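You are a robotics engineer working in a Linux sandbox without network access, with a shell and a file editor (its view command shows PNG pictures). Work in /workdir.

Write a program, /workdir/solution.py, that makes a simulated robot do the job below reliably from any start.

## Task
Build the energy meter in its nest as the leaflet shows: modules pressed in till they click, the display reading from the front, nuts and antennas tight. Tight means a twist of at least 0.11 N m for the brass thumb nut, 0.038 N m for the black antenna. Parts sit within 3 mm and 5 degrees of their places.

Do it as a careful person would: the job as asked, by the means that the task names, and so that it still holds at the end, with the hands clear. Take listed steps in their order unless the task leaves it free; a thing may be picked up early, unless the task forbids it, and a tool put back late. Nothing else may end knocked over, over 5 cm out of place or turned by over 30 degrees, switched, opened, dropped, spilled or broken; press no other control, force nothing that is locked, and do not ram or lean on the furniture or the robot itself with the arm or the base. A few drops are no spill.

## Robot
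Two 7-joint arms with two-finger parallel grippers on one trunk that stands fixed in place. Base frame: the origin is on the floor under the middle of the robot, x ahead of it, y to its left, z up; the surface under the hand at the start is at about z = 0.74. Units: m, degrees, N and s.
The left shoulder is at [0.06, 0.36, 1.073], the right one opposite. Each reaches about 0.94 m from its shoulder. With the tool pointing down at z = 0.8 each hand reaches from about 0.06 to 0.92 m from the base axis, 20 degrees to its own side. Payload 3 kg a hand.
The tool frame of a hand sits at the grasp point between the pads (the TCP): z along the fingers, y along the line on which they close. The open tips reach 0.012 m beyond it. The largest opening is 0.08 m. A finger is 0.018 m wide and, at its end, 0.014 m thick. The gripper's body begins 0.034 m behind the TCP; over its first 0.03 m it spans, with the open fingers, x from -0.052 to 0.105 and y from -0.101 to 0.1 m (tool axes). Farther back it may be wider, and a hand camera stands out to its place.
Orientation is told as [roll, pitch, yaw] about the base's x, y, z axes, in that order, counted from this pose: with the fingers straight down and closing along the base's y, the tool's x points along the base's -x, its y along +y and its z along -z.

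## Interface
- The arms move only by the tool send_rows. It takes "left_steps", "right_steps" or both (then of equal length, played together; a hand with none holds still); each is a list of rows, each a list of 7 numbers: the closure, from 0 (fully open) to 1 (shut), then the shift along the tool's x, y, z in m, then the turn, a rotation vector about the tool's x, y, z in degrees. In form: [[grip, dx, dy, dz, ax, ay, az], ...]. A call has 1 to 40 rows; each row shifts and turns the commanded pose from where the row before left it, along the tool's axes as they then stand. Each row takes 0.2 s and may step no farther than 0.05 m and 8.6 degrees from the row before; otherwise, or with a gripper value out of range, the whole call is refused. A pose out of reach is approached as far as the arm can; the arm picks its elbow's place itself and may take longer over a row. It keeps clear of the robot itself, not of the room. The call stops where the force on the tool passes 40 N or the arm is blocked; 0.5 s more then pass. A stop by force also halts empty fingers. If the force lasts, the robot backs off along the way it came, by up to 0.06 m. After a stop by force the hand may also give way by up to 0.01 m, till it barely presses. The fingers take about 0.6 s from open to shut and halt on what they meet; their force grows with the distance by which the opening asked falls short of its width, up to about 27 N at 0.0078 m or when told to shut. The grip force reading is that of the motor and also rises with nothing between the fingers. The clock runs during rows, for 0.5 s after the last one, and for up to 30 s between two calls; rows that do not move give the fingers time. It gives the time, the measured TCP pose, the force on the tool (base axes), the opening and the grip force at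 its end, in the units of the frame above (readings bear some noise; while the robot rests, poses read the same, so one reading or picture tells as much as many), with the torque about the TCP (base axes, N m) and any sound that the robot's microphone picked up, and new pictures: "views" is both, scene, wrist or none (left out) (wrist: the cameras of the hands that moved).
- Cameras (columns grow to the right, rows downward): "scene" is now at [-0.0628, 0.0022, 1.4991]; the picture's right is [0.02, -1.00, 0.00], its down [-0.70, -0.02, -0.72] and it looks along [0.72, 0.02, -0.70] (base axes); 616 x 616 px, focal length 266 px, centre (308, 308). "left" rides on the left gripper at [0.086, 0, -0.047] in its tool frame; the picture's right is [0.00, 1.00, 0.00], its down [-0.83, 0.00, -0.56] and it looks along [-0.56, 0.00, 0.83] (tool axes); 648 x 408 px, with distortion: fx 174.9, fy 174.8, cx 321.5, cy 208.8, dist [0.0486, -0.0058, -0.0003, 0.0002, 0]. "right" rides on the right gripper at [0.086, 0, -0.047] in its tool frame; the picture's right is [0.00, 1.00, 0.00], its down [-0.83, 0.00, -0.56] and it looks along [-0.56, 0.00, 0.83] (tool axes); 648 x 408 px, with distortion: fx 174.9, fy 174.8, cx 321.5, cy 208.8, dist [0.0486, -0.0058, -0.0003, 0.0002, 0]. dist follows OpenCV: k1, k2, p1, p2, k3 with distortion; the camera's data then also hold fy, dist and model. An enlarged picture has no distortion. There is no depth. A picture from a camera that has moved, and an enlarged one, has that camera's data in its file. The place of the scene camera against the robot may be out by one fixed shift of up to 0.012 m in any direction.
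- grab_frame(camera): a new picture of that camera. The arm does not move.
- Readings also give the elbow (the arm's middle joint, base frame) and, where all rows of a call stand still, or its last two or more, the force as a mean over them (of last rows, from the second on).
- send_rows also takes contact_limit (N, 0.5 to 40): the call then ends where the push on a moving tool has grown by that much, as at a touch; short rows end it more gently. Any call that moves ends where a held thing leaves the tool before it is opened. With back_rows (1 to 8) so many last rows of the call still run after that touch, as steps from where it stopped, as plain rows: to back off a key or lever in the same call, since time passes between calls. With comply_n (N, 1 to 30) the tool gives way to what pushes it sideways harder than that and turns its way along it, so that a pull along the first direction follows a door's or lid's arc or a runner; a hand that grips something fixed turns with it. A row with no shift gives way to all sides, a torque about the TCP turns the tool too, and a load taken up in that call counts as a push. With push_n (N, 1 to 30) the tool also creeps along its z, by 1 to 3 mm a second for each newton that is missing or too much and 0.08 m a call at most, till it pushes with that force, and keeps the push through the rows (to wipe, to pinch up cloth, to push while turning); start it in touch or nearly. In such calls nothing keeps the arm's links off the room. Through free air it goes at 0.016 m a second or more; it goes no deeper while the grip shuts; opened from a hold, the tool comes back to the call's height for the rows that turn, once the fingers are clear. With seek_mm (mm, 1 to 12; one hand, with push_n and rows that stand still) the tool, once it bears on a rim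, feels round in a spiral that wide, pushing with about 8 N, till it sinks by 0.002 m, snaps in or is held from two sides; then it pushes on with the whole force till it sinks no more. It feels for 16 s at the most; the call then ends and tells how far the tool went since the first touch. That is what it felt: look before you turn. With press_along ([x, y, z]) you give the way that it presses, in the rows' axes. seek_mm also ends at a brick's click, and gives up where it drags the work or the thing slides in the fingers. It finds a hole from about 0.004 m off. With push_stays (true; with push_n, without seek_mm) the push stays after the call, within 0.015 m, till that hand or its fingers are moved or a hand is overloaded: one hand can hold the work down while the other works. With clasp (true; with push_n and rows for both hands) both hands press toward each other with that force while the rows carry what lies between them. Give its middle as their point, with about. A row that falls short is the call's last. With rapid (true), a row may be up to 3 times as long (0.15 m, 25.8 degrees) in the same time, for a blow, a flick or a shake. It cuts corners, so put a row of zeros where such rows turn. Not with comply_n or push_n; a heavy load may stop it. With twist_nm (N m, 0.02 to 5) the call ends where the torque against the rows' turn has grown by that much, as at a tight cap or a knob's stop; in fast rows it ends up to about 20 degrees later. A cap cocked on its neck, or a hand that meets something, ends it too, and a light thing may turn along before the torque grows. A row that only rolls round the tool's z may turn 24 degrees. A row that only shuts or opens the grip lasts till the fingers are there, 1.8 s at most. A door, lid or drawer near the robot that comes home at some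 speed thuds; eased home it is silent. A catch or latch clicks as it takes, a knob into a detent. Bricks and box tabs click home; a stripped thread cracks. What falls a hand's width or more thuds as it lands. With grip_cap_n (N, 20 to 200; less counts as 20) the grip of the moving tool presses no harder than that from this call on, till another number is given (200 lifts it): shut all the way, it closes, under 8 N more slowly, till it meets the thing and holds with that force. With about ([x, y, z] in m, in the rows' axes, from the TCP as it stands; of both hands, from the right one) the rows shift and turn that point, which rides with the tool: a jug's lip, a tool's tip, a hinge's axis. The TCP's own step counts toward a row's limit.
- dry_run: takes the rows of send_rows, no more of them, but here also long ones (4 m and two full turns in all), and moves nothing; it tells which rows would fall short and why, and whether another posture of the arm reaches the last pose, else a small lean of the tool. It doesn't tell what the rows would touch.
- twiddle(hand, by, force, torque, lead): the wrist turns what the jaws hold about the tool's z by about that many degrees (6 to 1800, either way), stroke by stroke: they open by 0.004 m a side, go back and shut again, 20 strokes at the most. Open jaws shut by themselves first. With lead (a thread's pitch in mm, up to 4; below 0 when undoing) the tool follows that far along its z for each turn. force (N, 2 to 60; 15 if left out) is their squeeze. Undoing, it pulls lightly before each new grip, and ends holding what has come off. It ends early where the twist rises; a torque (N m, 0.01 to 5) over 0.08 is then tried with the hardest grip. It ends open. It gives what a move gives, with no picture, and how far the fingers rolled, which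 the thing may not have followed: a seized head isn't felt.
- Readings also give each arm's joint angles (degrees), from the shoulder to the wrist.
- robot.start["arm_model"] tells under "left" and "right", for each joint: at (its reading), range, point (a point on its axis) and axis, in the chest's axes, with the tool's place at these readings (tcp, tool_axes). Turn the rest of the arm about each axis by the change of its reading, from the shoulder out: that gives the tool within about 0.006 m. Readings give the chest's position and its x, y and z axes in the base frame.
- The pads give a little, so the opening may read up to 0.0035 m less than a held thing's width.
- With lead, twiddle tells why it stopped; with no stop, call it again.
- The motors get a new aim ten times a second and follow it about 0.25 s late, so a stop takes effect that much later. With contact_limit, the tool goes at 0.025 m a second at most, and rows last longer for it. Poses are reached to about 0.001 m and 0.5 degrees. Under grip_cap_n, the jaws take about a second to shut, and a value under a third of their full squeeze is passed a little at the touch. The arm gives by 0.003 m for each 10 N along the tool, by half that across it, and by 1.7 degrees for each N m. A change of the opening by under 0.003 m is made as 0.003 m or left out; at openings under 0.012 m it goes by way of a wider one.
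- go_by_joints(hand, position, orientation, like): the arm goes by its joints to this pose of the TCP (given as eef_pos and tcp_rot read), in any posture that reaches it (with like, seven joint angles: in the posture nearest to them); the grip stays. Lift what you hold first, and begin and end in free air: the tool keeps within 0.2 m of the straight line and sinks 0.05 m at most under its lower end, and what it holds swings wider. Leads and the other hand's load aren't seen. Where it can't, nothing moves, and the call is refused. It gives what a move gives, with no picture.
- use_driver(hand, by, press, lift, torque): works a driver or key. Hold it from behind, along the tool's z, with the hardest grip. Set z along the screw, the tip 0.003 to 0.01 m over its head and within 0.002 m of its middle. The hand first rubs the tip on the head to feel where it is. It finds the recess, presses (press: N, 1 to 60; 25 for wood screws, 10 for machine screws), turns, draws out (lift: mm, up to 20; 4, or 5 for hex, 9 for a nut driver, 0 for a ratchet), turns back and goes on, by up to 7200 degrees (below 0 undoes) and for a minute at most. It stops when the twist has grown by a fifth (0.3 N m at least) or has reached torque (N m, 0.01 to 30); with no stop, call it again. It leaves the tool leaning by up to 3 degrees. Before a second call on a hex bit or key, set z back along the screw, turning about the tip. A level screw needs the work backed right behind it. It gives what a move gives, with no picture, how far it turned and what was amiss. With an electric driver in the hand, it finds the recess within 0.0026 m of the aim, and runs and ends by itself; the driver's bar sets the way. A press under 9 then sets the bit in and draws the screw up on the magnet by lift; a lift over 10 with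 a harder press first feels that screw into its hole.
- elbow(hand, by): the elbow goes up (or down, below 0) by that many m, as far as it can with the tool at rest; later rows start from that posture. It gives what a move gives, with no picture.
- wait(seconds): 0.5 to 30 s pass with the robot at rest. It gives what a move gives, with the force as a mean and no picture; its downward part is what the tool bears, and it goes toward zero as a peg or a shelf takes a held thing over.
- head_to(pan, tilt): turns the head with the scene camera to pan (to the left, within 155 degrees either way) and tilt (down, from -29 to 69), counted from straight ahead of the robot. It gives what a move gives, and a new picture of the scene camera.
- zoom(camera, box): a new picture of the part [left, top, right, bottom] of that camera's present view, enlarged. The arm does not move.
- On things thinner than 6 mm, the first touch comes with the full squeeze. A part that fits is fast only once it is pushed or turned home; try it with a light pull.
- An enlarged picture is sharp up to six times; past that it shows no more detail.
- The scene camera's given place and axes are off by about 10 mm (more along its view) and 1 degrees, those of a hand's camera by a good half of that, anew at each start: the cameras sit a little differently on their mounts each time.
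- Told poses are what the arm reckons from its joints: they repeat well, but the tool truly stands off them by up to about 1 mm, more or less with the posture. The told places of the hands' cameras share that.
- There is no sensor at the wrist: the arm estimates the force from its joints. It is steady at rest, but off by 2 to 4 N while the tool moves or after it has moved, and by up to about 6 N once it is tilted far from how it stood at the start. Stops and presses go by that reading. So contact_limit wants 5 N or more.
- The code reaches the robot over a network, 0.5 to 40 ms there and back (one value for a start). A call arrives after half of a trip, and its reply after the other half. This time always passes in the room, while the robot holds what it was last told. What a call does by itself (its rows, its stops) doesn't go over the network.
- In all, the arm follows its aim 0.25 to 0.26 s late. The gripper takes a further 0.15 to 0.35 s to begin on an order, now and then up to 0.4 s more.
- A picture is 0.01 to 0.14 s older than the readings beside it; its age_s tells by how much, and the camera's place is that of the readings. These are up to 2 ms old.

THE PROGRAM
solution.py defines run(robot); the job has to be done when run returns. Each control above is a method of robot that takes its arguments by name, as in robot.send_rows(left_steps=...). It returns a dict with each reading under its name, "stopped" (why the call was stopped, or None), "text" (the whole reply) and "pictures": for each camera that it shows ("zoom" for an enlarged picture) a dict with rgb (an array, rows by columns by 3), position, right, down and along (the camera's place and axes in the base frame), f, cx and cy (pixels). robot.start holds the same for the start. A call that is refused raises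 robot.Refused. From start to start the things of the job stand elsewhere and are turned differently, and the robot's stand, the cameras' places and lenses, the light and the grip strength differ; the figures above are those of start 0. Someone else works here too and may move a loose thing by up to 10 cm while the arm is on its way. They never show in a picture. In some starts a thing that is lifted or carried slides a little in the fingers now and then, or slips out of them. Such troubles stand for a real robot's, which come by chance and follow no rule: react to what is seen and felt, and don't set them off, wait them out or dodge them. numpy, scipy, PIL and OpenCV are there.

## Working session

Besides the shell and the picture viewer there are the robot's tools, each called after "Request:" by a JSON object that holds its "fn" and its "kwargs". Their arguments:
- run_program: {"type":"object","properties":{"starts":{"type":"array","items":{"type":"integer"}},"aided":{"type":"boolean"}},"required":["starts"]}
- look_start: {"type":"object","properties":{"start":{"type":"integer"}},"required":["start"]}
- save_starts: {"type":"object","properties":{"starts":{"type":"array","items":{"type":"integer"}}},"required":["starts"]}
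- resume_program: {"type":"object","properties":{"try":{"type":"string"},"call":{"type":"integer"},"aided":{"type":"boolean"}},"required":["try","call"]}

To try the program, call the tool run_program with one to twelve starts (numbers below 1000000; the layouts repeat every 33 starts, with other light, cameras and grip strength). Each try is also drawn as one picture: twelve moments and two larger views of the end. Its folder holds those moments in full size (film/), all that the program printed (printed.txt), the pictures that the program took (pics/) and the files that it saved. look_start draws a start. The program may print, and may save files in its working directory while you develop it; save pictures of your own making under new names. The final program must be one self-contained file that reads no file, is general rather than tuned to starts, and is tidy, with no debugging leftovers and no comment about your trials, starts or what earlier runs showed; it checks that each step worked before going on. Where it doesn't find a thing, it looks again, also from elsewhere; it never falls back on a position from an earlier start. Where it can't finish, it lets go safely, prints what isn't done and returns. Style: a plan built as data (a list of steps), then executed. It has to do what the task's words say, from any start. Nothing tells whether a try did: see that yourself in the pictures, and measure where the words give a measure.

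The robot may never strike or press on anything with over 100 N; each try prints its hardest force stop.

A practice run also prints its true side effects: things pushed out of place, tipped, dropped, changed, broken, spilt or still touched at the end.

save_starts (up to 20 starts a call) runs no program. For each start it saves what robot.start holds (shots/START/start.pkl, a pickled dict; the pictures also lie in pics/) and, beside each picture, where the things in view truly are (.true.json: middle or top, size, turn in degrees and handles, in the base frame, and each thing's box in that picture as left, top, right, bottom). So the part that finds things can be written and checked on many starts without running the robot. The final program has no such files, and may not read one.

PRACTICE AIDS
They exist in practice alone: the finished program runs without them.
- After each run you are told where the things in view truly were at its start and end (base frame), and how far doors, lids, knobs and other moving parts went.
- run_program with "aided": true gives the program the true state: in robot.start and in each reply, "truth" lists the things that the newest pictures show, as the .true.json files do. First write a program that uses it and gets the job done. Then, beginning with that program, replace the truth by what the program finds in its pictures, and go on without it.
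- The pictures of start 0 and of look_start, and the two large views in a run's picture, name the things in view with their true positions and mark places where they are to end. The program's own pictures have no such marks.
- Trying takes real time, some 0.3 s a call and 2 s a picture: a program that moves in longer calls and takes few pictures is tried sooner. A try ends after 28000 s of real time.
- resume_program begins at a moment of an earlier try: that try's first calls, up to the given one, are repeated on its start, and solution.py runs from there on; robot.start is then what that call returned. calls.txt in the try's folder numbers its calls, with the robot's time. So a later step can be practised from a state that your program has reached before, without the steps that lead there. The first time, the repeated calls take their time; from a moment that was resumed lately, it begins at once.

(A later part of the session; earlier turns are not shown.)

```bash
cd /workdir/dev; cat src/40_parts.py src/45_bench.py src/70_workplace.py
```

```text
# ---------------------------------------------------------------- the parts
# A board's frame lies in the middle of its top face with x toward the terminal or the antenna sockets.
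# A small part's frame lies in its middle with z up; on the meter, its x runs along the boards.

@dataclass(eq=False)
class Kind:
    """What a part looks like, how it may lie, and where the fingers may take it.

    colours pairs a colour with points at which it shows. rests are the turns in which the part lies on a level
    surface, alike those that leave it as it is, guises those that only the mark on its top tells apart. A grip for
    fitting it is a point on its top, the width there along y, and how far the finger tips reach below that point.
    """
    name: str
    solid: np.ndarray
    edges: object
    colours: list
    rests: list
    alike: list
    grips: list
    round: bool = False
    flat: bool = False
    mark: np.ndarray = None
    guises: list = field(default_factory=lambda: LEVEL)

    @property
    def clear(self):
        """How well such a part matches a picture that shows it clearly."""
        return 0.33 if self.flat else 0.6

    @cached_property
    def hull(self):
        return corners(self.solid)

    @cached_property
    def radius(self):
        return np.linalg.norm(self.hull, axis=1).max()


def colour(hue=(0, 360), saturation=(0, 1), value=(0, 9)):
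    """The test for a colour in a picture that is balanced so that the bare table is a grey of about 0.6."""
    return lambda hsv: np.all((hsv >= [hue[0], saturation[0], value[0]]) & (hsv <= [hue[1], saturation[1], value[1]]), axis=-1)


GREEN = colour((95, 150), (0.45, 1), (0.08, 9))
PURPLE = colour((245, 300), (0.4, 1), (0.08, 9))
ORANGE = colour((15, 45), (0.5, 1), (0.25, 9))
BLUE = colour((198, 232), (0.64, 1), (0.12, 9))
BRASS = colour((32, 75), (0.35, 1), (0.1, 9))
BROWN = colour((10, 48), (0.2, 1), (0.06, 0.55))
BLACK = colour(value=(0, 0.2))
WHITE = colour(saturation=(0, 0.25), value=(0.3, 9))

LEVEL = [np.eye(4)]
HALF_TURNS = [turn("z", a) for a in (0, 180)]
FOUR_WAYS = [*HALF_TURNS, turn("x", 180), turn("y", 180)]
MARK_GRAIN = 0.125
SPINS = [turn("z", a) for a in range(0, 360, 15)]
STUDS = [(-80, 21), (-80, -21), (50, 21), (50, -21)]
POSTS = [(78, 18), (78, -18)]


def board_edges(sockets, eye):
    out = [oblong((0, 0, 0), 90, 28, 16, 0.06)]
    out += [arc((*stud, 0), radius, 14) for stud in STUDS for radius in (5.3, 3.0)]
    for x, half_x, half_y in sockets:
        out += [walls((x, 0), (half_x + 2.2, half_y + 2.2), 0, 3.6, eye, count=5),
                walls((x, 0), (half_x + 0.5, half_y + 0.5), 0, 3.6, eye, inside=True, count=5)]
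    return np.vstack(out)


def power_edges(eye):
    return np.vstack([board_edges([(-54, 11, 17), (-22, 7, 10), (2, 7, 10), (26, 7, 10)], eye),
                      block((73, 0, 7.5), (9, 20, 7.5), eye)])


def logic_edges(eye):
    return np.vstack([board_edges([(-48, 20, 13), (22, 15, 11)], eye), rim((-10, 0, 10.7), 6.3, eye, near=False),
                      *(flanks(post, 3.1, 4, 9, eye, 4) for post in POSTS)])


def cover_edges(eye):
    return np.vstack([oblong((0, 0, 0), 73, 28, 16, 0.06), oblong((-33, 0, 0), 18, 11), oblong((21.25, 10.65, 0), 30, 6.05),
                      *(arc((x, y, 0), 3.1, 14) for x, y, _ in spots((-65, 65), (-21, 21), 0))])


def antenna_edges(eye):
    return np.vstack([flanks((0, 0), 5.9, -29, -15, eye, 5), flanks((0, 0), 5.3, -11, 33, eye, 12),
                      rim((0, 0, -38), 5.7, eye, near=True), rim((0, 0, -30.2), 5.9, eye, near=True),
                      rim((0, 0, 36), 4.6, eye, near=False, half=1.0)])


def nest_edges(eye):
    out = [oblong((0, 0, 0), 96, 33, 16)]
    for stud in STUDS:
        out += [flanks(stud, 2.5, 10, 43, eye), flanks(stud, 2.5, 48, 55, eye, 3), rim((*stud, 4.4), 5.3, eye, near=True, count=6), arc((*stud, 57), 1.4, 6)]
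    return np.vstack(out)


def nut_edges(eye):
    return np.vstack([flanks((0, 0), 9.3, -4, 4.5, eye), arc((0, 0, 6.5), 8.6, 20), arc((0, 0, 6.5), 2.8, 14),
                      rim((0, 0, -4.5), 9, eye, near=True)])


def stencil(half, lines=(), frame=None):
    """The mark on a face of these half sizes: lines of text, each with its x and y range, or an embossed oblong."""
    ink = np.zeros(np.rint(2 * np.array(half[::-1]) / MARK_GRAIN).astype(int), np.float32)

    def pixel(x, y):
        return round((half[0] + x) / MARK_GRAIN), round((half[1] - y) / MARK_GRAIN)

    for text, x, y in lines:
        sheet = cv2.putText(np.zeros((90, 500), np.uint8), text, (9, 60), cv2.FONT_HERSHEY_SIMPLEX, 2, 1, 7)
        left, top, width, height = cv2.boundingRect(sheet)
        (a, b), (c, d) = pixel(x[0], y[1]), pixel(x[1], y[0])
        ink[b:d, a:c] = cv2.resize(sheet[top:top + height, left:left + width].astype(np.float32), (c - a, d - b))
    if frame:
        a = np.radians(np.arange(5, 360, 10))
        ring = np.c_[np.cos(a), np.sin(a)]
        cv2.polylines(ink, [np.array([pixel(*p) for p in 1.6 * ring + np.sign(ring) * (np.array(frame) - 1.6)])], True, 1, 2)
    return cv2.GaussianBlur(ink, (0, 0), 2)


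def module(name, half, colours, mark, face=None, outline=None, alike=LEVEL, guises=FOUR_WAYS):
    """A block that is pressed into a socket; face gives the half sizes of an oblong on its top."""
    def edges(eye):
        lines = [oblong((0, 0, half[2]), *face, 6, 0.2)] if face and eye[2] > half[2] + 0.15 * np.hypot(*eye[:2]) else []
        return np.vstack([outline(half, eye) if outline else block(np.zeros(3), half, eye), *lines])
    grips = [((0, 0, half[2]), 2 * half[1], bite) for bite in (8.5, 7, 5.5)]
    return Kind(name, np.array([box(*half)]), edges, colours, [*LEVEL, turn("y", 90), turn("x", 90)], alike, grips,
                mark=mark, guises=guises)


def turned(name, radius, half, bites, edges, colours, alike=SPINS):
    return Kind(name, np.array([box(radius, radius, half)]), edges, colours, [*LEVEL, turn("y", 90)],
                alike, [((0, 0, half), 2 * radius, bite) for bite in bites], round=True)


def board(name, solid, edges, colours, grips):
    return Kind(name, np.array(solid), edges, colours, LEVEL, LEVEL, grips, flat=True)


BARE = spots((-70, -35, 0, 35, 60), (-24, 24), 0)
POWER = board("power board", [box(90, 28, (-1.6, 0)), box((-67.2, 35.2), 12.2, (0, 3.8)), box((-67.2, -40.8), 19.2, (0, 3.8)),
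                              box((64, 82), 20, (0, 15))],
              power_edges, [(GREEN, BARE), (ORANGE, spots((67, 79), (-15, 0, 15), 15))],
              [((x, 0, 0), 56, bite) for bite in (4.2, 2.8) for x in (-15, 5, -35)] + [((73, 0, 15), 40, 10)])
LOGIC = board("logic board", [box(90, 28, (-1.6, 0)), box((-70.2, 39.2), 15.2, (0, 3.8)), box((-16.3, -3.7), 6.3, (0, 10.7)),
                              box((73.5, 82.5), 22.5, (0, 9.5))],
              logic_edges, [(PURPLE, BARE), (BRASS, spots(78, (-18, 18), (3, 6))), (BLACK, spots((-12, -8), (-3, 3), 8))],
              [((x, 0, 0), 56, bite) for bite in (4.2, 2.8) for x in (-15, 5, -35)] + [((-10, 0, 10.7), 12.6, 8)])
COVER = board("cover", [box(73, 28, (-18, 0))], cover_edges,
              [(WHITE, spots((-58, -12, 25, 58), (-22, 22), 0)), (colour((200, 240), (0.35, 1)), spots((-7, 49.5), (6, 10, 15), 0))],
              [((x, 0, 0), 56, 7) for x in (0, 20, -20)])
SUPPLY = module("supply module", (11, 17, 8), [(BLACK, spots((-7, 0, 7), (-12, 12), (-4, 6)))],
                stencil((8.5, 5.5), [("Haldruk", (-7.4, 7.4), (0.1, 3.1)), ("5 V 3 W", (-7.4, 7.4), (-3.7, -0.8))]))
TRANSFORMER = module("transformer", (7, 10, 9.5), [(BLUE, spots((-5, 5), (-7, 0, 7), (-7, 0, 7)))], stencil((5.3, 8.3), frame=(4.5, 7.5)),
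                     outline=bevelled, alike=HALF_TURNS, guises=[turn("x", a) for a in (0, 180, 90, 270)])
MARKED = {TRANSFORMER: module("transformer", (7, 10, 9.5), TRANSFORMER.colours, None, face=(4.5, 7.5), outline=bevelled)}
DISPLAY = module("display", (20, 13, 6.5), [(WHITE, spots((-18, 0, 18), (-11, 11), (-4, 6)))],
                 stencil((15.5, 8.6), [("00000.0", (-14.4, 14.4), (-0.2, 5.6)), ("kWh", (3.7, 14.4), (-7.9, -4))]), face=(17, 9.9))
RADIO = module("radio module", (15, 11, 6.2), [(lambda hsv: BROWN(hsv) | WHITE(hsv), spots((-11, 0, 11), (-7, 7), (-4, 4))),
                                                (BROWN, spots((-12, 12), (-8, 8), -4))],
               stencil((9.5, 5), [("Ionbury", (-7.7, 7.7), (-0.1, 3.8)), ("RM-24", (-6.3, 6.3), (-3.9, -1))]), face=(12.5, 8.5))
SPACER = turned("spacer", 6, 12, (13, 10), lambda eye: tube(6, 2.9, 12, eye), [(WHITE, spots((-3, 3), (-3, 3), (-9, -4, 1)))],
                [*SPINS, *(pose @ turn("y", 180) for pose in SPINS)])
NUT = turned("thumb nut", 9, 6.5, (9.5, 7.5), nut_edges, [(BRASS, spots((-5, 5), (-5, 5), (-4, 0, 5)))])
ANTENNA = turned("antenna", 5.9, 38, (18,), antenna_edges, [(BLACK, spots((-2, 2), (-2, 2), (-20, -5, 10, 25))), (BRASS, spots((-3, 3), (-3, 3), -37))])
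NEST = board("nest", [box(104, 41, (-9, 0)), *(shift(*stud, 0) @ box(2.5, 2.5, (0, 57)) for stud in STUDS)], nest_edges,
             [(WHITE, spots((-60, -20, 20), (-15, 15), 0))], [])


# ---------------------------------------------------------------- the bench
# The bench's frame lies on the table under the middle of the nest, with x toward the leaflet and y to the left.

TABLE_HEIGHT = 740.0
MAT = box((-123, 135), 349, (0, 8))
MAT_COLOUR = np.array([0.27, 0.415, 0.58])
ON_MAT = spots(np.arange(-110, 121, 10), np.arange(-330, 331, 10), 8)
NEST_ON_BENCH = shift(0, 0, 17) @ turn("z", -90)
FIXTURES = np.array([
    box(600, 900, (-50, 0)), MAT,
    *(shift(-34, -160 - 48 * k, 8) @ box(2, 2, (0, 9)) for k in range(4)),  # pegs for the spacers
    *(shift(-85, -155 - 52 * k, 8) @ box(2, 2, (0, 6)) for k in range(4)),  # pegs for the nuts
    *(shift(x, y, 8) @ box(20, 4, (0, 9)) for x, y, _ in spots((5, 90), (190, 270), 0)),  # rails for the boards
    box((-147, 350), (-700, -389), (0, 81)), box((-110, 330), (-700, -420), (0, 145)),  # bin, and what is heaped in it
    box((-150, 320), (390, 700), (0, 70)), box((-900, 600), (690, 800), (0, 1200)),  # tray and wall
])
LEAFLET_ON_BENCH = shift(176, 0, 0) @ turn("y", 27)
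LEAFLET = np.array([box((0, 90), 209, (0, 305)), turn("y", -27) @ box((3, 195), 209, (0, 5))])
OPEN_TABLE = np.array([box((-395, 340), 389, 999), box((-395, -148), 520, 999)])


def within(solid, point):
    return bool((np.abs(np.linalg.inv(solid) @ np.r_[point, 1])[..., :3].max(-1) <= 1).any())


def bench_edges(eye):
    nest = placed(NEST_ON_BENCH, nest_edges(apply(inv(NEST_ON_BENCH), eye)))
    return np.vstack([oblong((6, 0, 8), 129, 349, 40, 0.04), nest])


class Ground:
    """What a loose part may lie on: the table, the mat, and the level solids on them."""

    def __init__(self, bench, *solids):
        boxes = np.concatenate([bench @ FIXTURES[:2], *solids])
        self.bench, self.into = bench, np.linalg.inv(boxes)[:, :2]
        self.tops = boxes[:, 2, 3] + np.abs(boxes[:, 2, 2])

    def heights(self, points):
        over = np.abs(self.into @ np.c_[points, np.ones(len(points))].T).max(1) <= 1
        return np.where(over, self.tops[:, None], self.tops[0]).max(0)

    def under(self, point):
        return np.r_[point[:2], self.heights(point[None])]

    def levels(self, point, reach):
        """The heights of the ground within reach of a point."""
        return np.unique(self.heights(point + reach * spots((-1, 0, 1), (-1, 0, 1), 0)))

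    def places(self, view, pixels):
        """Where small things lie that the picture shows at these pixels."""
        out = view.at_height(pixels, self.tops[0] + 8)
        for level in np.unique(self.tops):
            points = view.at_height(pixels, level + 8)
            out = np.where(self.heights(points)[:, None] >= level, points, out)
        return out


# ---------------------------------------------------------------- keeping track of the workplace

STOCK = {POWER: 1, LOGIC: 1, COVER: 1, TRANSFORMER: 3, NUT: 4, ANTENNA: 2, SUPPLY: 1, DISPLAY: 1, RADIO: 1, SPACER: 4}


class Part:
    """A part's pose; belief holds, for each of its guises, the evidence that this is how it truly lies."""

    def __init__(self, kind, pose):
        self.kind, self.frame = kind, pose
        self.belief = np.zeros(len(kind.guises))

    @property
    def pose(self):
        return self.frame @ self.kind.guises[self.belief.argmax()]

    @pose.setter
    def pose(self, pose):
        self.frame = pose @ inv(self.kind.guises[self.belief.argmax()])

    @property
    def solid(self):
        return self.pose @ self.kind.solid

    @property
    def sure(self):
        return len(self.belief) == 1 or np.diff(np.sort(self.belief))[-1] > 0.3

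    @property
    def look(self):
        """The kind with all the edges that the part is known to show."""
        return MARKED.get(self.kind, self.kind) if self.sure else self.kind

    def found_at(self, pose):
        """Take a new pose; what is known of the mark is kept if the part has not moved."""
        nearest = min((pose @ guise @ alike for guise in self.kind.guises for alike in self.kind.alike),
                      key=lambda variant: apart(variant, self.pose)[1])
        distance, turned = apart(nearest, self.pose)
        if self.belief.any() and distance < 8 and turned < 20:
            self.pose = nearest
        else:
            self.frame, self.belief = pose, 0 * self.belief
        if self.kind is TRANSFORMER:
            self.belief += [0.25 * (abs((self.frame @ guise)[:3, 2] @ pose[:3, 2]) > 0.7) for guise in self.kind.guises]

    def read_mark(self, view):
        for i, guise in enumerate(self.kind.guises if self.kind.mark is not None else ()):
            score, facing = mark_match(self.kind, view, self.frame @ guise)
            self.belief[i] += max(facing - 0.25, 0) * max((score - 0.28) / 0.08, -1.5)


class Workplace:
    """Knows where the bench and the parts are, and moves the arms among them."""

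    def __init__(self, robot):
        self.arms = [Arm(robot, "left"), Arm(robot, "right")]
        self.head = Camera(robot, "scene")
        self.loose, self.fitted, self.last_seen, self.doubts = [], [], {}, 0
        self.held = self.move = None
        self.bench, self.leaflet = None, LEAFLET_ON_BENCH

    @property
    def nest(self):
        return self.bench @ NEST_ON_BENCH

    def obstacles(self, but=None):
        parts = [part.solid for part in self.loose + self.fitted if part is not but and part is not self.held]
        return np.concatenate([self.bench @ FIXTURES, self.bench @ self.leaflet @ LEAFLET, self.nest @ NEST.solid, *parts])

    def ground(self, but=None):
        solids = [part.solid for part in self.fitted + [part for part in self.loose if part.kind.flat and part is not but]]
        return Ground(self.bench, self.nest @ NEST.solid[:1], *solids)

    def missing(self, kind):
        return STOCK[kind] - sum(part.kind is kind for part in self.loose + self.fitted)

    def lose(self, part, place):
        """Strike a part that is not where it should be off the list, and note where to look for it."""
        self.loose = [other for other in self.loose if other is not part]
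        self.last_seen[part.kind] = self.ground().under(place)
        self.held = None
        self.doubts += 1

    def travel(self, arm, goal):
        """Bring an arm's tool to the goal; the other arm makes room first."""
        for other in self.arms:
            if other is not arm:
                self.drive(other, other.park)
        self.drive(arm, goal)

    def drive(self, arm, goal):
        distance, turned = apart(arm.aim, goal)
        if distance > 4 or turned > 2:
            load = [inv(self.move.grasp) @ self.held.kind.solid] if self.held and arm is self.move.arm else []
            lowest = self.bench[2, 3] + 110 if distance > 120 and not load else 0
            way = route(arm, goal, np.concatenate([HAND, fingers(arm.gap), *load]), self.obstacles(), lowest)
            arm.go(*way, step=30 if load else 45)
            arm.straighten()
        elif distance > 0.05 or turned > 0.05:
            arm.go(goal)

    def park(self):
        for arm in self.arms:
            self.drive(arm, arm.park)

    def picture(self, arm, points, but=None):
        """A picture of the points from an arm's camera, with all that may hide them."""
        view = arm.look(points)
        view.screen = np.concatenate([view.screen, self.obstacles(but)[2:]])
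        return view

    def visit(self, arms, point, distance, yaw, slant, but=None):
        """Bring a camera to where it sees the point; the arm that carries it."""
        arm, pose = viewpoint(arms, point, distance, yaw, slant, self.obstacles(but))
        self.travel(arm, pose)
        arm.settle()
        return arm

    def take_bearings(self):
        """Calibrate the cameras, and find the mat, the nest and the leaflet."""
        for arm in self.arms:
            arm.go(tool_pose((520, arm.side * 200, 1000), 0, 30))
            arm.calibrate()
            arm.go(arm.park)
        seen = self.find_mat()
        self.bench = shift(*seen[:2, 3], TABLE_HEIGHT) @ turn("z", heading(seen))
        nests = [self.find_nest(arm) for arm in self.arms]
        self.bench = nudged(nests[0], np.r_[(nests[1] - nests[0])[:3, 3] / 2, 0, 0, 0]) @ inv(NEST_ON_BENCH)
        told = camera_pose(self.head.lens)
        self.head.error = inv(told) @ self.bench @ inv(seen) @ told

    def find_mat(self):
        """The pose of the bench as the head's camera sees it."""
        _, whole = self.head.zoom(np.zeros(2), self.head.size)
        hsv = cv2.cvtColor(whole.rgb * np.float32(0.6 / np.median(whole.rgb, axis=(0, 1))), cv2.COLOR_RGB2HSV)
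        labels, _ = ndimage.label(colour((195, 235), (0.3, 0.75))(hsv))
        rows, columns = np.nonzero(labels == np.bincount(labels.ravel())[1:].argmax() + 1)
        centre, sides, yaw = cv2.minAreaRect(np.float32(whole.at_height(np.c_[columns, rows], TABLE_HEIGHT + 8)[:, :2]))
        bench = shift(*centre, TABLE_HEIGHT) @ turn("z", wrap(yaw + 90 * (sides[0] > sides[1]), 180)) @ shift(-MAT[0, 3], 0, 0)
        _, view = self.head.zoom(*self.head.frame(camera_pose(self.head.lens), corners(bench @ box(190, 400, 0))))
        fit = fit_pose([view], seen_edges(bench_edges), bench, [30, 30, 15, 1, 1, 2], (20, 12, 8, 5, 3, 2, 2))
        if fit.share < 0.5:
            raise Trouble("the mat is not to be seen")
        self.head.balance(view, apply(fit.pose, ON_MAT), MAT_COLOUR)
        return fit.pose

    def find_nest(self, arm):
        self.visit([arm], self.nest[:3, 3], 330, -90 * arm.side, 20)
        view = arm.look(corners(self.nest @ box(125, 65, (0, 60))))
        arm.camera.balance(view, apply(self.bench, ON_MAT), MAT_COLOUR)
        shifts = spots(np.arange(-24, 25, 2), np.arange(-24, 25, 2), 0)
        edges = placed(self.nest, nest_edges(apply(inv(self.nest), view.eye)))
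        start = shift(*shifts[edge_support(view, edges + np.c_[shifts, 0 * shifts][:, None]).argmax()]) @ self.nest
        fit = fit_pose([view], seen_edges(nest_edges), start, [5, 5, 3, 0.02, 0.02, 2], (5, 3, 2, 1.2, 0.8, 0.8))
        if fit.share < 0.55:
            raise Trouble("the nest is not to be seen")
        return fit.pose

    def overview(self):
        """A sharp picture of the whole table from the head's camera."""
        self.park()
        told = camera_pose(self.head.lens)
        tiles = [self.bench @ shift(x, y, 0) @ box(185, 165, 0) for x, y, _ in spots((-210, 140), (-290, 0, 290), 0)]
        return mosaic([self.head.zoom(*self.head.frame(told, corners(tile)))[1] for tile in tiles])

    def survey(self):
        """Find the leaflet and all loose parts."""
        view, ground = self.overview(), Ground(self.bench)
        self.leaflet = shift(0, leaflet_offset(view, self.bench), 0) @ LEAFLET_ON_BENCH
        self.loose, places = [], blobs(view, ground)
        for kind, count in STOCK.items():
            self.loose += [Part(kind, fit.pose) for fit in detect(kind, view, ground, places, self.obstacles()[2:])[:count]]

    def lookouts(self, place):
        """Pictures in which to search: round a place if one is given, then of all the table, from the head and from the hands."""
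        def from_above(point, yaw, slant):
            arm = self.visit(self.handiest(point), point, 330, yaw, slant)
            return arm.look(corners(shift(*point) @ box(140, 140, 0)))

        if place is not None:
            yield from_above(place, 0, 15)
        yield self.overview()
        if place is not None:
            yield from_above(place, 150, 30)
        for point in apply(self.bench, spots((0, 220, -250), (-270, 0, 270), 0)):
            yield from_above(point, 0, 10)

    def search(self, kind):
        """Look for a missing part till one stands up to a close look."""
        tried = [part.pose[:3, 3] for part in self.loose + self.fitted if part.kind is kind]
        known = np.reshape(tried, (-1, 3))
        for view in self.lookouts(self.last_seen.pop(kind, None)):
            ground = self.ground()
            fits = [fit for fit in detect(kind, view, ground, blobs(view, ground), self.obstacles()[2:]) if fit.share > 0.4 * kind.clear
                    and all(np.linalg.norm(np.cross(unit(fit.pose[:3, 3] - view.eye), place - view.eye)) > 8 for place in tried)]
            for fit in fits[:3]:
                part = Part(kind, fit.pose)
                if self.recognize(part) and np.all(np.linalg.norm(known - part.pose[:3, 3], axis=1) > 10):
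                    self.loose.append(part)
                    return
                tried.append(fit.pose[:3, 3])

    def handiest(self, place):
        """The arms, first the one that gets to a place with more ease."""
        return sorted(self.arms, key=lambda arm: arm.strain(tool_pose(place)[None])[0] - 0.001 * arm.side * place[1] + 0.4 * arm.parked)

    def recognize(self, part):
        """Find a loose part's pose from close by; whether it is there."""
        kind, place = part.kind, part.pose[:3, 3]
        arm = self.visit(self.handiest(place), place, 130 + kind.radius, 70 * self.doubts, 45 if kind is ANTENNA else 28, part)
        view = self.picture(arm, corners(shift(*place) @ box(*3 * [0.8 * kind.radius + 14])), part)
        fit = locate(kind, view, self.ground(part), place, 14)
        if fit.share < 0.4 * kind.clear:
            return False
        part.found_at(fit.pose)
        part.read_mark(view)
        return True

    def inspect(self, part):
        """Find a loose part's pose, and the side with its mark."""
        if not self.recognize(part):
            self.lose(part, part.pose[:3, 3])
            raise Trouble(f"the {part.kind.name} is not where it was seen")
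        for i in np.argsort(-part.belief, kind="stable"):
            top, place = (part.frame @ part.kind.guises[i])[:3, 2], part.pose[:3, 3]
            if not part.sure and abs(top[2]) < 0.7:
                yaw = np.degrees(np.arctan2(-top[1], -top[0]))
                self.look_again(self.visit(self.handiest(place), place, 130 + part.kind.radius, yaw, 52, part), part)

    def close_up(self, arm, part):
        return self.picture(arm, corners(part.pose @ box(*(np.abs(part.kind.hull).max(0) + 7))), part)

    def look_again(self, arm, part):
        """Improve what is known of a loose part by a picture from where the arm rests."""
        view = self.close_up(arm, part)
        fit = refine(part.look, view, part.pose)
        if fit.share < 0.4 * part.kind.clear:
            self.lose(part, part.pose[:3, 3])
            raise Trouble(f"the {part.kind.name} has been moved")
        part.pose = fit.pose
        part.read_mark(view)
```

```bash
cd /workdir/dev; cat src/20_pictures.py src/50_finding.py
```

```text
# ---------------------------------------------------------------- edges of shapes
# Edges are arrays of samples; each row holds a point and the edge's direction there.

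def line(a, b, count=10, margin=0.1):
    a, b = np.asarray(a, float), np.asarray(b, float)
    out = np.empty((count, 6))
    out[:, :3] = a + (b - a) * (margin + (1 - 2 * margin) * np.arange(count)[:, None] / (count - 1))
    out[:, 3:] = unit(b - a)
    return out


def arc(centre, radius, count=16, middle=0.0, half=np.pi):
    a = middle + half * ((np.arange(count) + 0.5) * 2 / count - 1)
    cos, sin, zero = np.cos(a), np.sin(a), 0 * a
    return np.array([radius * cos, radius * sin, zero, -sin, cos, zero]).T + [*centre, 0, 0, 0]


def rim(centre, radius, eye, near, count=10, half=1.3):
    """The part of a level circle that lies toward the eye, or away from it."""
    toward = np.arctan2(eye[1] - centre[1], eye[0] - centre[0])
    return arc(centre, radius, count, toward + (0 if near else np.pi), half)


def flanks(centre, radius, low, high, eye, count=8):
    """The two outlines of an upright cylinder."""
    toward = np.arctan2(eye[1] - centre[1], eye[0] - centre[0])
    distance = np.hypot(eye[0] - centre[0], eye[1] - centre[1])
    if distance < 2 * radius:
        return np.empty((0, 6))
    feet = [(centre[0] + radius * np.cos(a), centre[1] + radius * np.sin(a))
            for a in toward + np.arccos(radius / distance) * np.array([-1, 1])]
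    return np.vstack([line((*foot, low), (*foot, high), count) for foot in feet])


def oblong(centre, half_x, half_y, count=10, margin=0.12):
    ends = np.asarray(centre, float) + np.array([[-1, -1, 0], [1, -1, 0], [1, 1, 0], [-1, 1, 0]]) * [half_x, half_y, 0]
    return np.vstack([line(ends[i - 1], ends[i], count, margin) for i in range(4)])


def walls(centre, half, low, high, eye, inside=False, count=8):
    """The outline of four upright walls, seen from outside them or through their opening."""
    out = []
    for axis, side in itertools.product((0, 1), (-1, 1)):
        facing = side * (eye[axis] - centre[axis]) > half[axis]
        middle = np.array([*centre, high if facing == inside else low], float)
        middle[axis] += side * half[axis]
        along = np.eye(3)[1 - axis] * half[1 - axis]
        out.append(line(middle - along, middle + along, count, 0.22))
    return np.vstack(out)


def block(centre, half, eye, rounding=0.5, count=8):
    """The outline of a block with rounded edges, and more sparsely the edges within that outline."""
    out, eye, half = [np.empty((0, 6))], eye - centre, np.asarray(half, float)
    for k, s, t in itertools.product(range(3), (-1, 1), (-1, 1)):
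        i, j = (k + 1) % 3, (k + 2) % 3
        u, v = s * eye[i] - half[i], t * eye[j] - half[j]
        if max(u, v) > 0:
            inner = min(u, v) > 0
            outward = unit(np.array([1.0, 1.0]) if inner else np.abs([v, u]))
            ends = np.zeros((2, 3))
            ends[:, [i, j]] = (half[[i, j]] - rounding * (1 - outward)) * [s, t]
            ends[:, k] = -half[k], half[k]
            out.append(line(*(ends + centre), count // 2 if inner else count, 0.16))
    return np.vstack(out)


def bevelled(half, eye, bevel=0.65, rounding=1.2):
    """The edges of a block about the origin whose upright edges are rounded and whose top and bottom are bevelled."""
    half, out = np.asarray(half, float), []
    for i, side, end in itertools.product((0, 1), (-1, 1), (-1, 1)):
        u, v = side * eye[i] - half[i], end * eye[2] - half[2]
        for (across, up), facing in (((bevel, 0), v), ((0, bevel), u)):
            if max(facing, u + v) > 0:
                middle = np.eye(3)[i] * side * (half[i] - across) + UP * end * (half[2] - up)
                along = np.eye(3)[1 - i] * half[1 - i]
                out.append(line(middle - along, middle + along, 4 if min(facing, u + v) > 0 else 8, 0.2))
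    for signs in spots((-1, 1), (-1, 1), 0):
        u, v, _ = signs * eye - half
        if u * v < 0:
            foot = signs * (half - rounding * (1 - unit(np.abs([v, u, 0]))))
            out.append(line(foot - UP * half[2], foot + UP * half[2], 8, 0.16))
    return np.vstack(out)


def tube(radius, bore, half, eye, rounding=0.3):
    """The edges of an upright tube about the origin."""
    out = [flanks((0, 0), radius, -half, half, eye)]
    for side in (-1, 1):
        end = (0, 0, side * (half - rounding / 2))
        if side * eye[2] > half + 0.2 * np.hypot(*eye[:2]):
            out += [arc(end, radius - rounding / 2, 20), arc((0, 0, side * half), bore, 14)]
        elif np.hypot(*eye[:2]) > 2 * radius:
            out.append(rim(end, radius - rounding / 2, eye, near=True))
    return np.vstack(out)


def placed(pose, edges):
    return np.hstack([apply(pose, edges[:, :3]), edges[:, 3:] @ pose[:3, :3].T])


# ---------------------------------------------------------------- pictures

@dataclass
class View:
    """A picture with its camera's pose, the solid that may hide things in it, and the tool's pose for a hand's camera."""
    rgb: np.ndarray
    pose: np.ndarray
    f: float
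    centre: np.ndarray
    screen: np.ndarray = field(default_factory=lambda: np.empty((0, 4, 4)))
    tool: np.ndarray = None

    @property
    def eye(self):
        return self.pose[:3, 3]

    @cached_property
    def tones(self):
        return cv2.GaussianBlur(np.sqrt(self.rgb * 255), (0, 0), 0.8)

    def pixels(self, points):
        q = (np.asarray(points, float) - self.eye) @ self.pose[:3, :3]
        return self.centre + self.f * q[..., :2] / np.maximum(q[..., 2:], 1.0)

    def rays(self, pixels):
        flat = (np.asarray(pixels, float) - self.centre) / self.f
        return np.concatenate([flat, np.ones_like(flat[..., :1])], -1) @ self.pose[:3, :3].T

    def at_height(self, pixels, z):
        rays = self.rays(pixels)
        return self.eye + rays * ((z - self.eye[2]) / np.minimum(rays[..., 2], -1e-3))[..., None]

    def shows(self, points):
        pixels = self.pixels(points)
        inside = np.all((pixels >= 3) & (pixels < np.array(self.rgb.shape[1::-1]) - 4), axis=-1)
        return inside & ~hidden(points, self.eye, self.screen)

    def scale(self, point):
        """Pixels for each millimetre at a point."""
        return self.f / max((point - self.eye) @ self.pose[:3, 2], 20.0)

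    def aimed_at(self, point, half, grain):
        """The picture as a camera in the same place would take it of the point: half mm round it, grain mm to a pixel."""
        along = unit(point - self.eye)
        right = unit(np.cross(self.pose[:3, 1], along))
        pose = self.pose.copy()
        pose[:3, :3] = np.array([right, np.cross(along, right), along]).T
        size = int(half / grain)
        out = View(None, pose, np.linalg.norm(point - self.eye) / grain, np.full(2, float(size)), self.screen, self.tool)
        grid = np.stack(np.meshgrid(*2 * [np.arange(2 * size + 1)]), -1)
        shrink = self.scale(point) * grain
        rgb = cv2.GaussianBlur(self.rgb, (0, 0), 0.4 * shrink) if shrink > 2 else self.rgb
        out.rgb = sample(rgb, self.pixels(self.eye + 100 * out.rays(grid)))
        return out


def sample(image, pixels):
    grid = np.asarray(pixels, np.float32)
    count = grid.size // 2
    rows = np.resize(grid, (count // 256 + 1, 256, 2))
    values = cv2.remap(image, rows, None, cv2.INTER_LINEAR, borderMode=cv2.BORDER_REPLICATE)
    return values.reshape(rows.size // 2, -1)[:count].reshape(grid.shape[:-1] + image.shape[2:])


def edge_normals(view, edges):
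    pixels = view.pixels(edges[:, :3])
    along = unit(view.pixels(edges[:, :3] + 0.01 * edges[:, 3:]) - pixels)
    return pixels, along[:, ::-1] * [1, -1]


def edge_maps(view, bins=8):
    """For each direction, how clearly an edge runs across it at each pixel or right beside it, from 0 to 1."""
    dx, dy = (cv2.Sobel(view.tones, -1, *order, scale=1 / 8) for order in ((1, 0), (0, 1)))
    xx, xy, yy = (dx * dx).sum(2), (dx * dy).sum(2), (dy * dy).sum(2)
    energy = xx + yy + 1e-6
    strength = energy / (energy + 0.02 + 4 * np.median(energy))
    return np.array([cv2.GaussianBlur(strength * ((np.cos(a) ** 2 * xx + np.sin(2 * a) * xy + np.sin(a) ** 2 * yy) / energy) ** 4,
                                      (0, 0), 0.5) for a in np.arange(bins) * np.pi / bins], np.float32)


def edge_support(view, candidates, blur=3.0):
    """For each set of edges, how strongly the blurred picture's edges run along it."""
    tones = cv2.GaussianBlur(view.tones, (0, 0), blur)
    pixels, normals = edge_normals(view, candidates.reshape(-1, 6))
    slope = np.linalg.norm(sample(tones, pixels + blur * normals) - sample(tones, pixels - blur * normals), axis=1)
    return np.minimum(slope, 3.0).reshape(candidates.shape[:2]).mean(1)


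def find_edges(tones, pixels, normals, reach):
    """How far along its normal each sample finds an edge in the picture, and whether it does."""
    steps = np.arange(-np.ceil(reach) - 1, np.ceil(reach) + 1.01, 0.5)
    across = pixels[:, None] + steps[None, :, None] * normals[:, None]
    beside = normals[:, None, ::-1] * [-1.5, 1.5]
    profile = sum(sample(tones, across + k * beside) for k in (-1, 0, 1)) / 3
    slope = np.linalg.norm(profile[:, 2:] - profile[:, :-2], axis=2)
    steps = steps[2:-2]
    peak = (slope[:, 1:-1] >= slope[:, 2:]) & (slope[:, 1:-1] > slope[:, :-2])
    score = peak * np.minimum(slope[:, 1:-1], 1.0 + 0.3 * slope[:, 1:-1]) * np.exp(-(steps / reach) ** 2)
    best, row = score.argmax(1), np.arange(len(score))
    a, b, c = (slope[row, best + k] for k in range(3))
    return steps[best] + 0.25 * (a - c) / np.minimum(a - 2 * b + c, -1e-6), score.max(1) > 0.1


@dataclass
class Fit:
    """A pose, and the share of its edges that the pictures bear out."""
    pose: np.ndarray
    share: float


def fit_pose(views, edges_in, prior, spread, reaches, axes=np.eye(4), start=None):
    """Fit a thing's pose so that its edges lie on the edges in the pictures.

    edges_in(view, pose) gives the edges in the thing's own frame. spread says how far the pose may be from
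    the prior, in mm and degrees along the axes; reaches says how far, in mm, each round looks for the edges.
    """
    spread, pose, frame = np.asarray(spread, float), prior if start is None else start, axes[:3, :3]
    for reach in reaches:
        rows, looked = [], 0
        for view in views:
            edges = placed(pose, edges_in(view, pose))
            window = float(np.clip(reach * view.scale(edges[:, :3].mean(0)), 1.5, 30))
            edges = edges[view.shows(edges[:, :3])]
            points, (pixels, normals) = edges[:, :3], edge_normals(view, edges)
            offsets, found = find_edges(view.tones, pixels, normals, window)
            push = np.stack([((view.pixels(points + 1e-3 * e) - pixels) * normals).sum(1) / 1e-3 for e in np.eye(3)], 1)
            twist = np.radians(np.cross(points - pose[:3, 3], push))
            rows.append(np.c_[push @ frame, twist @ frame, offsets, np.full(len(points), window)][found])
            looked += len(points)
        slope, miss, window = np.split(np.vstack(rows), [6, 7], axis=1)
        miss, window, step = miss[:, 0], window[:, 0], np.zeros(6)
        off = np.r_[(pose[:3, 3] - prior[:3, 3]) @ frame, rotvec(pose @ inv(prior)) @ frame]
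        for narrowing in np.geomspace(0.6, 0.25, 6):
            width = narrowing * window
            weight = 1 / (1 + ((miss - slope @ step) / width) ** 2) ** 2 / np.maximum(1.0, width) ** 2 / 4
            normal = slope.T @ (slope * weight[:, None]) + np.diag(spread ** -2)
            step = np.linalg.solve(normal, slope.T @ (weight * miss) - off / spread ** 2)
        pose = nudged(pose, step, axes)
    return Fit(pose, np.sum(np.abs(miss - slope @ step) < 0.6 * window) / max(looked, 16))


# ---------------------------------------------------------------- finding things in pictures

def seen_edges(edges):
    """The edges of a shape as fit_pose asks for them."""
    return lambda view, pose: edges(apply(inv(pose), view.eye))


def resting(kind, attitude, floor):
    """The pose of a part that is turned so and touches the floor under its origin."""
    pose = attitude.copy()
    pose[:3, 3] = floor - UP * (kind.hull @ attitude[2, :3]).min()
    return pose


def squared(kind, pose):
    """The pose of a lying round part, spun about its axis so that its y is level; any other pose as it is."""
    if not kind.round or abs(pose[2, 2]) > 0.95:
        return pose
    return pose @ turn("z", np.degrees(np.arctan2(pose[2, 1], pose[2, 0])))


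class Matcher:
    """Slides a part's outline and colours over a picture, up to reach mm from a place."""

    def __init__(self, kind, view, centre, reach):
        self.kind, self.grain = kind, max(0.6, kind.radius / 36)
        self.step = np.degrees(2.5 * self.grain / kind.radius)
        self.patch = view.aimed_at(centre, reach + 1.3 * kind.radius + 6, self.grain)
        self.slack = int(reach / self.grain)
        self.hsv = cv2.cvtColor(self.patch.rgb, cv2.COLOR_RGB2HSV)
        self.tints = [test(self.hsv) for test, _ in kind.colours]

    @cached_property
    def windows(self):
        layers = np.concatenate([edge_maps(self.patch), self.tints], dtype=np.float32)
        return np.lib.stride_tricks.sliding_window_view(layers, 2 * (2 * self.slack + 1,), (1, 2))

    def gather(self, layer, pixels):
        column, row = np.clip(np.rint(pixels).astype(int) - self.slack, 0, self.windows.shape[1] - 1).T
        return self.windows[layer, row, column].mean(0)

    def match(self, pose, shown=None):
        """The best place for a part that is turned so and lies that high."""
        patch = self.patch
        edges = placed(pose, self.kind.edges(apply(inv(pose), patch.eye)))
        pixels, normals = edge_normals(patch, edges if shown is None else edges[shown(edges[:, :3])])
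        score = self.gather(np.rint(np.arctan2(normals[:, 1], normals[:, 0]) * 8 / np.pi).astype(int) % 8, pixels)
        tint = [self.gather(8 + i, patch.pixels(apply(pose, points))) for i, (_, points) in enumerate(self.kind.colours)]
        score = score * (0.15 + 0.85 * tint[0]) * (0.5 + 0.5 * np.mean(tint, axis=0))
        row, column = np.unravel_index(score.argmax(), score.shape)
        found = pose.copy()
        found[:3, 3] = patch.at_height(patch.pixels(pose[:3, 3]) + [column - self.slack, row - self.slack], pose[2, 3])
        return Fit(found, float(score.max()))

    def level(self, floor):
        """The best match for each way in which the part can rest on a level floor."""
        kind, out = self.kind, []
        for rest in kind.rests:
            period = 1 if kind.round and rest[2, 2] > 0.9 else 360 if kind.round or kind.flat else 180
            poses = [resting(kind, turn("z", yaw) @ rest, floor) for yaw in np.arange(0, period, 1.5 * self.step)]
            for pose in poses:
                pose[:3, 3] = self.patch.at_height(self.patch.centre, pose[2, 3])
            out.append(best(map(self.match, poses)))
        return out

    def tilted(self, fit):
        """Improve a match by tipping and lifting the part."""
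        steps = np.array(list(itertools.product((0,), (0,), *4 * [(-1, 0, 1)]))) * [0, 0, 0.06 * self.kind.radius, 1.5, 1.5, 1]
        for size in (1, 1, 0.5):
            fit = best(self.match(nudged(fit.pose, size * step * np.repeat([1, self.step], 3))) for step in steps)
        return fit


def best(fits):
    return max(fits, key=lambda fit: fit.share)


def mosaic(views):
    """One picture made of several that a camera took from one place."""
    f = max(view.f for view in views)
    flat = np.vstack([(np.array([(0, 0), view.rgb.shape[1::-1]]) - view.centre) / view.f for view in views])
    width, height = (np.ptp(flat, axis=0) * f).astype(int)
    out = View(np.zeros((height, width, 3), np.float32), views[0].pose, f, -flat.min(0) * f)
    for view in views:
        scale = f / view.f
        warp = np.c_[scale * np.eye(2), out.centre - scale * view.centre]
        cv2.warpAffine(view.rgb, warp, (width, height), out.rgb, cv2.INTER_LINEAR, cv2.BORDER_TRANSPARENT)
    return out


def blobs(view, ground):
    """Places where the picture differs from what lies round about, the plainest first."""
    middle = view.at_height(np.array(view.rgb.shape[1::-1]) / 2, ground.tops[0])
    shrink = min(0.8 / view.scale(middle), 1.0)
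    small = cv2.resize(np.clip(view.tones * 14, 0, 255).astype(np.uint8), None, fx=shrink, fy=shrink, interpolation=cv2.INTER_AREA)
    odd = cv2.GaussianBlur(np.linalg.norm(small.astype(np.float32) - cv2.medianBlur(small, 41), axis=2), (0, 0), 3)
    rows, columns = np.nonzero((odd == ndimage.maximum_filter(odd, 9)) & (odd > 5))
    order = np.argsort(-odd[rows, columns])
    return ground.places(view, (np.c_[columns, rows][order] + 0.5) / shrink)


def detect(kind, view, ground, places, known):
    """The parts of a kind that the picture shows near the places, the likeliest first; known is a solid of other things."""
    found, tried = [], np.empty((0, 3))
    reach = 1.1 * kind.radius + 2 if kind is not ANTENNA else 25
    for place in places[~hidden(places, view.eye, known)]:
        if within(ground.bench @ OPEN_TABLE, place) and np.all(np.linalg.norm(tried - place, axis=1) > 0.5 * reach):
            tried = np.vstack([tried, place])
            matcher = Matcher(kind, view, place, reach)
            if all(tint.sum() * matcher.grain ** 2 > area for tint, area in zip(matcher.tints, (0.3 * kind.radius ** 2, 12))):
                fit = best(matcher.level(ground.under(place)))
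                if fit.share > 0.2:
                    middle = fit.pose[:3, 3]
                    found.append(best(Matcher(kind, view, middle, 0.2 * kind.radius + 3).level(ground.under(middle))))
    out = []
    for fit in sorted(found, key=lambda fit: -fit.share):
        if kind.flat and not out:
            fit = Matcher(kind, view, fit.pose[:3, 3], 20).tilted(fit)
        if not hidden(fit.pose[None, :3, 3], view.eye, known)[0]:
            out.append(fit)
            known = np.concatenate([known, fit.pose @ kind.solid])
    return out


def grounded(kind, pose, eye, ground):
    """The pose slid along the ray from the eye till the part touches the ground."""
    ray = pose[:3, 3] - eye
    points = apply(squared(kind, pose), 0.96 * kind.hull)
    return shift(*ray * (points[:, 2] - ground.heights(points)).min() / -ray[2]) @ pose


def locate(kind, view, ground, place, reach):
    """The pose of a loose part that lies within reach mm of a place in a close picture."""
    first = best(Matcher(kind, view, place, reach).level(ground.under(place)))
    matcher = Matcher(kind, view, first.pose[:3, 3], 0.2 * kind.radius + 3)

    def fitted(pose, tilt):
        afloat = kind.flat or ground.under(pose[:3, 3])[2] > ground.tops[1] + 12
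        for reaches in (matcher.grain * np.array([2.5, 1.5, 1]), (0.7, 0.5, 0.4)):
            if tilt and not afloat:
                pose = grounded(kind, pose, view.eye, ground)
            fit = fit_pose([view], seen_edges(kind.edges), pose, [9, 9, 9 if afloat else 0.6, tilt + 0.05, tilt + 0.05, 9], reaches)
            pose = fit.pose
        return Fit(pose, fit.share * matcher.match(pose).share * (0.75 if tilt and not kind.flat else 1))

    options = [Fit(first.pose, 0)]
    for level in ground.levels(first.pose[:3, 3], 10):
        for fit in matcher.level(np.r_[place[:2], level]):
            if fit.share > 0.4 * first.share and level in ground.levels(fit.pose[:3, 3], 5):
                starts = [(fit.pose, 0), (matcher.tilted(fit).pose, 8)]
                if kind is TRANSFORMER and abs(fit.pose[2, 0]) > 0.9:
                    starts += [(pose @ turn("x", 90), tilt) for pose, tilt in starts]
                options += [fitted(*start) for start in starts]
    return best(options)


def refine(kind, view, pose):
    """The pose of a loose part, improved by one more picture."""
    tilt = 0.05 if np.abs(pose[2, :3]).max() > np.cos(np.radians(0.5)) else 2
    matcher = Matcher(kind, view, pose[:3, 3], 4)
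    seen = matcher.match(pose)
    reaches = [2.5 * matcher.grain] * kind.flat + [1.5, 1, 0.7, 0.5]
    return Fit(fit_pose([view], seen_edges(kind.edges), pose, [2, 2, 1, tilt, tilt, 3], reaches, start=seen.pose).pose, seen.share)


def held_pose(kind, view, pose):
    """The pose of a part in the fingers: about the one given, unless it has slid down or swung about their closing line."""
    def slid(x, z, pitch):
        return view.tool @ shift(x, 0, z) @ shift(0, 0, 7) @ turn("y", pitch) @ shift(0, 0, -7) @ inv(view.tool)

    def fitted(x, z, pitch):
        fit = fit_pose([view], seen_edges(kind.edges), slid(0, z, pitch) @ pose, [0.6, 0.3, 1, 0.3, 0.7, 0.3], (1.5, 1, 0.6, 0.4),
                       view.tool, slid(x, z, pitch) @ pose)
        distance, turned = apart(fit.pose, pose)
        return Fit(fit.pose, fit.share - 0.04 * min(distance + turned / 2, 4))

    edges = placed(pose, kind.edges(apply(inv(pose), view.eye)))
    edges = edges[view.shows(edges[:, :3])]
    pitches = np.arange(-20, 21) * np.degrees(1 / kind.radius)
    slides = spots(np.arange(-4, 4.1) if kind.flat else 0, np.arange(-3, 8, 0.7), pitches[np.abs(pitches) < 21])
    support = edge_support(view, np.array([placed(slid(*slide), edges) for slide in slides]), max(0.4 * view.scale(pose[:3, 3]), 1.5))
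    return best(fitted(*slide) for slide in [(0, 0, 0), (-1.5, 0, 0), (1.5, 0, 0), *slides[np.argsort(-support)[:4]]])


def leaflet_offset(view, bench):
    """How far to the left the leaflet stands, from its white margins."""
    offsets = np.arange(-90, 91, 2.0)

    def brightness(y):
        points = apply(bench @ LEAFLET_ON_BENCH, spots(0, offsets + y, np.arange(10, 150, 10)))
        return np.median(sample(view.tones, view.pixels(points)).mean(1).reshape(len(offsets), -1), axis=1)

    return offsets[np.argmax(sum(brightness(204 * side) - brightness(212 * side) for side in (-1, 1)))]


def mark_match(kind, view, pose):
    """How well the picture shows the mark on the top of a part that lies so, and how squarely it looks at that top."""
    top = pose @ shift(0, 0, kind.hull[:, 2].max())
    height, width = np.array(kind.mark.shape) + 20
    x, y = np.meshgrid(np.arange(width) - width / 2, height / 2 - np.arange(height))
    points = apply(top, np.stack([x, y, 0 * x], -1) * MARK_GRAIN)
    facing = unit(view.eye - top[:3, 3]) @ top[:3, 2] * view.shows(points[::8, ::8].reshape(-1, 3)).mean() ** 2
    face = cv2.GaussianBlur(sample(view.tones, view.pixels(points)).mean(2), (0, 0), 1)
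    ink = cv2.GaussianBlur(np.abs(face - ndimage.median_filter(face, footprint=np.indices((33, 33)).sum(0) % 5 == 0)), (0, 0), 2)
    return cv2.matchTemplate(ink, kind.mark, cv2.TM_CCOEFF_NORMED).max(), facing
```

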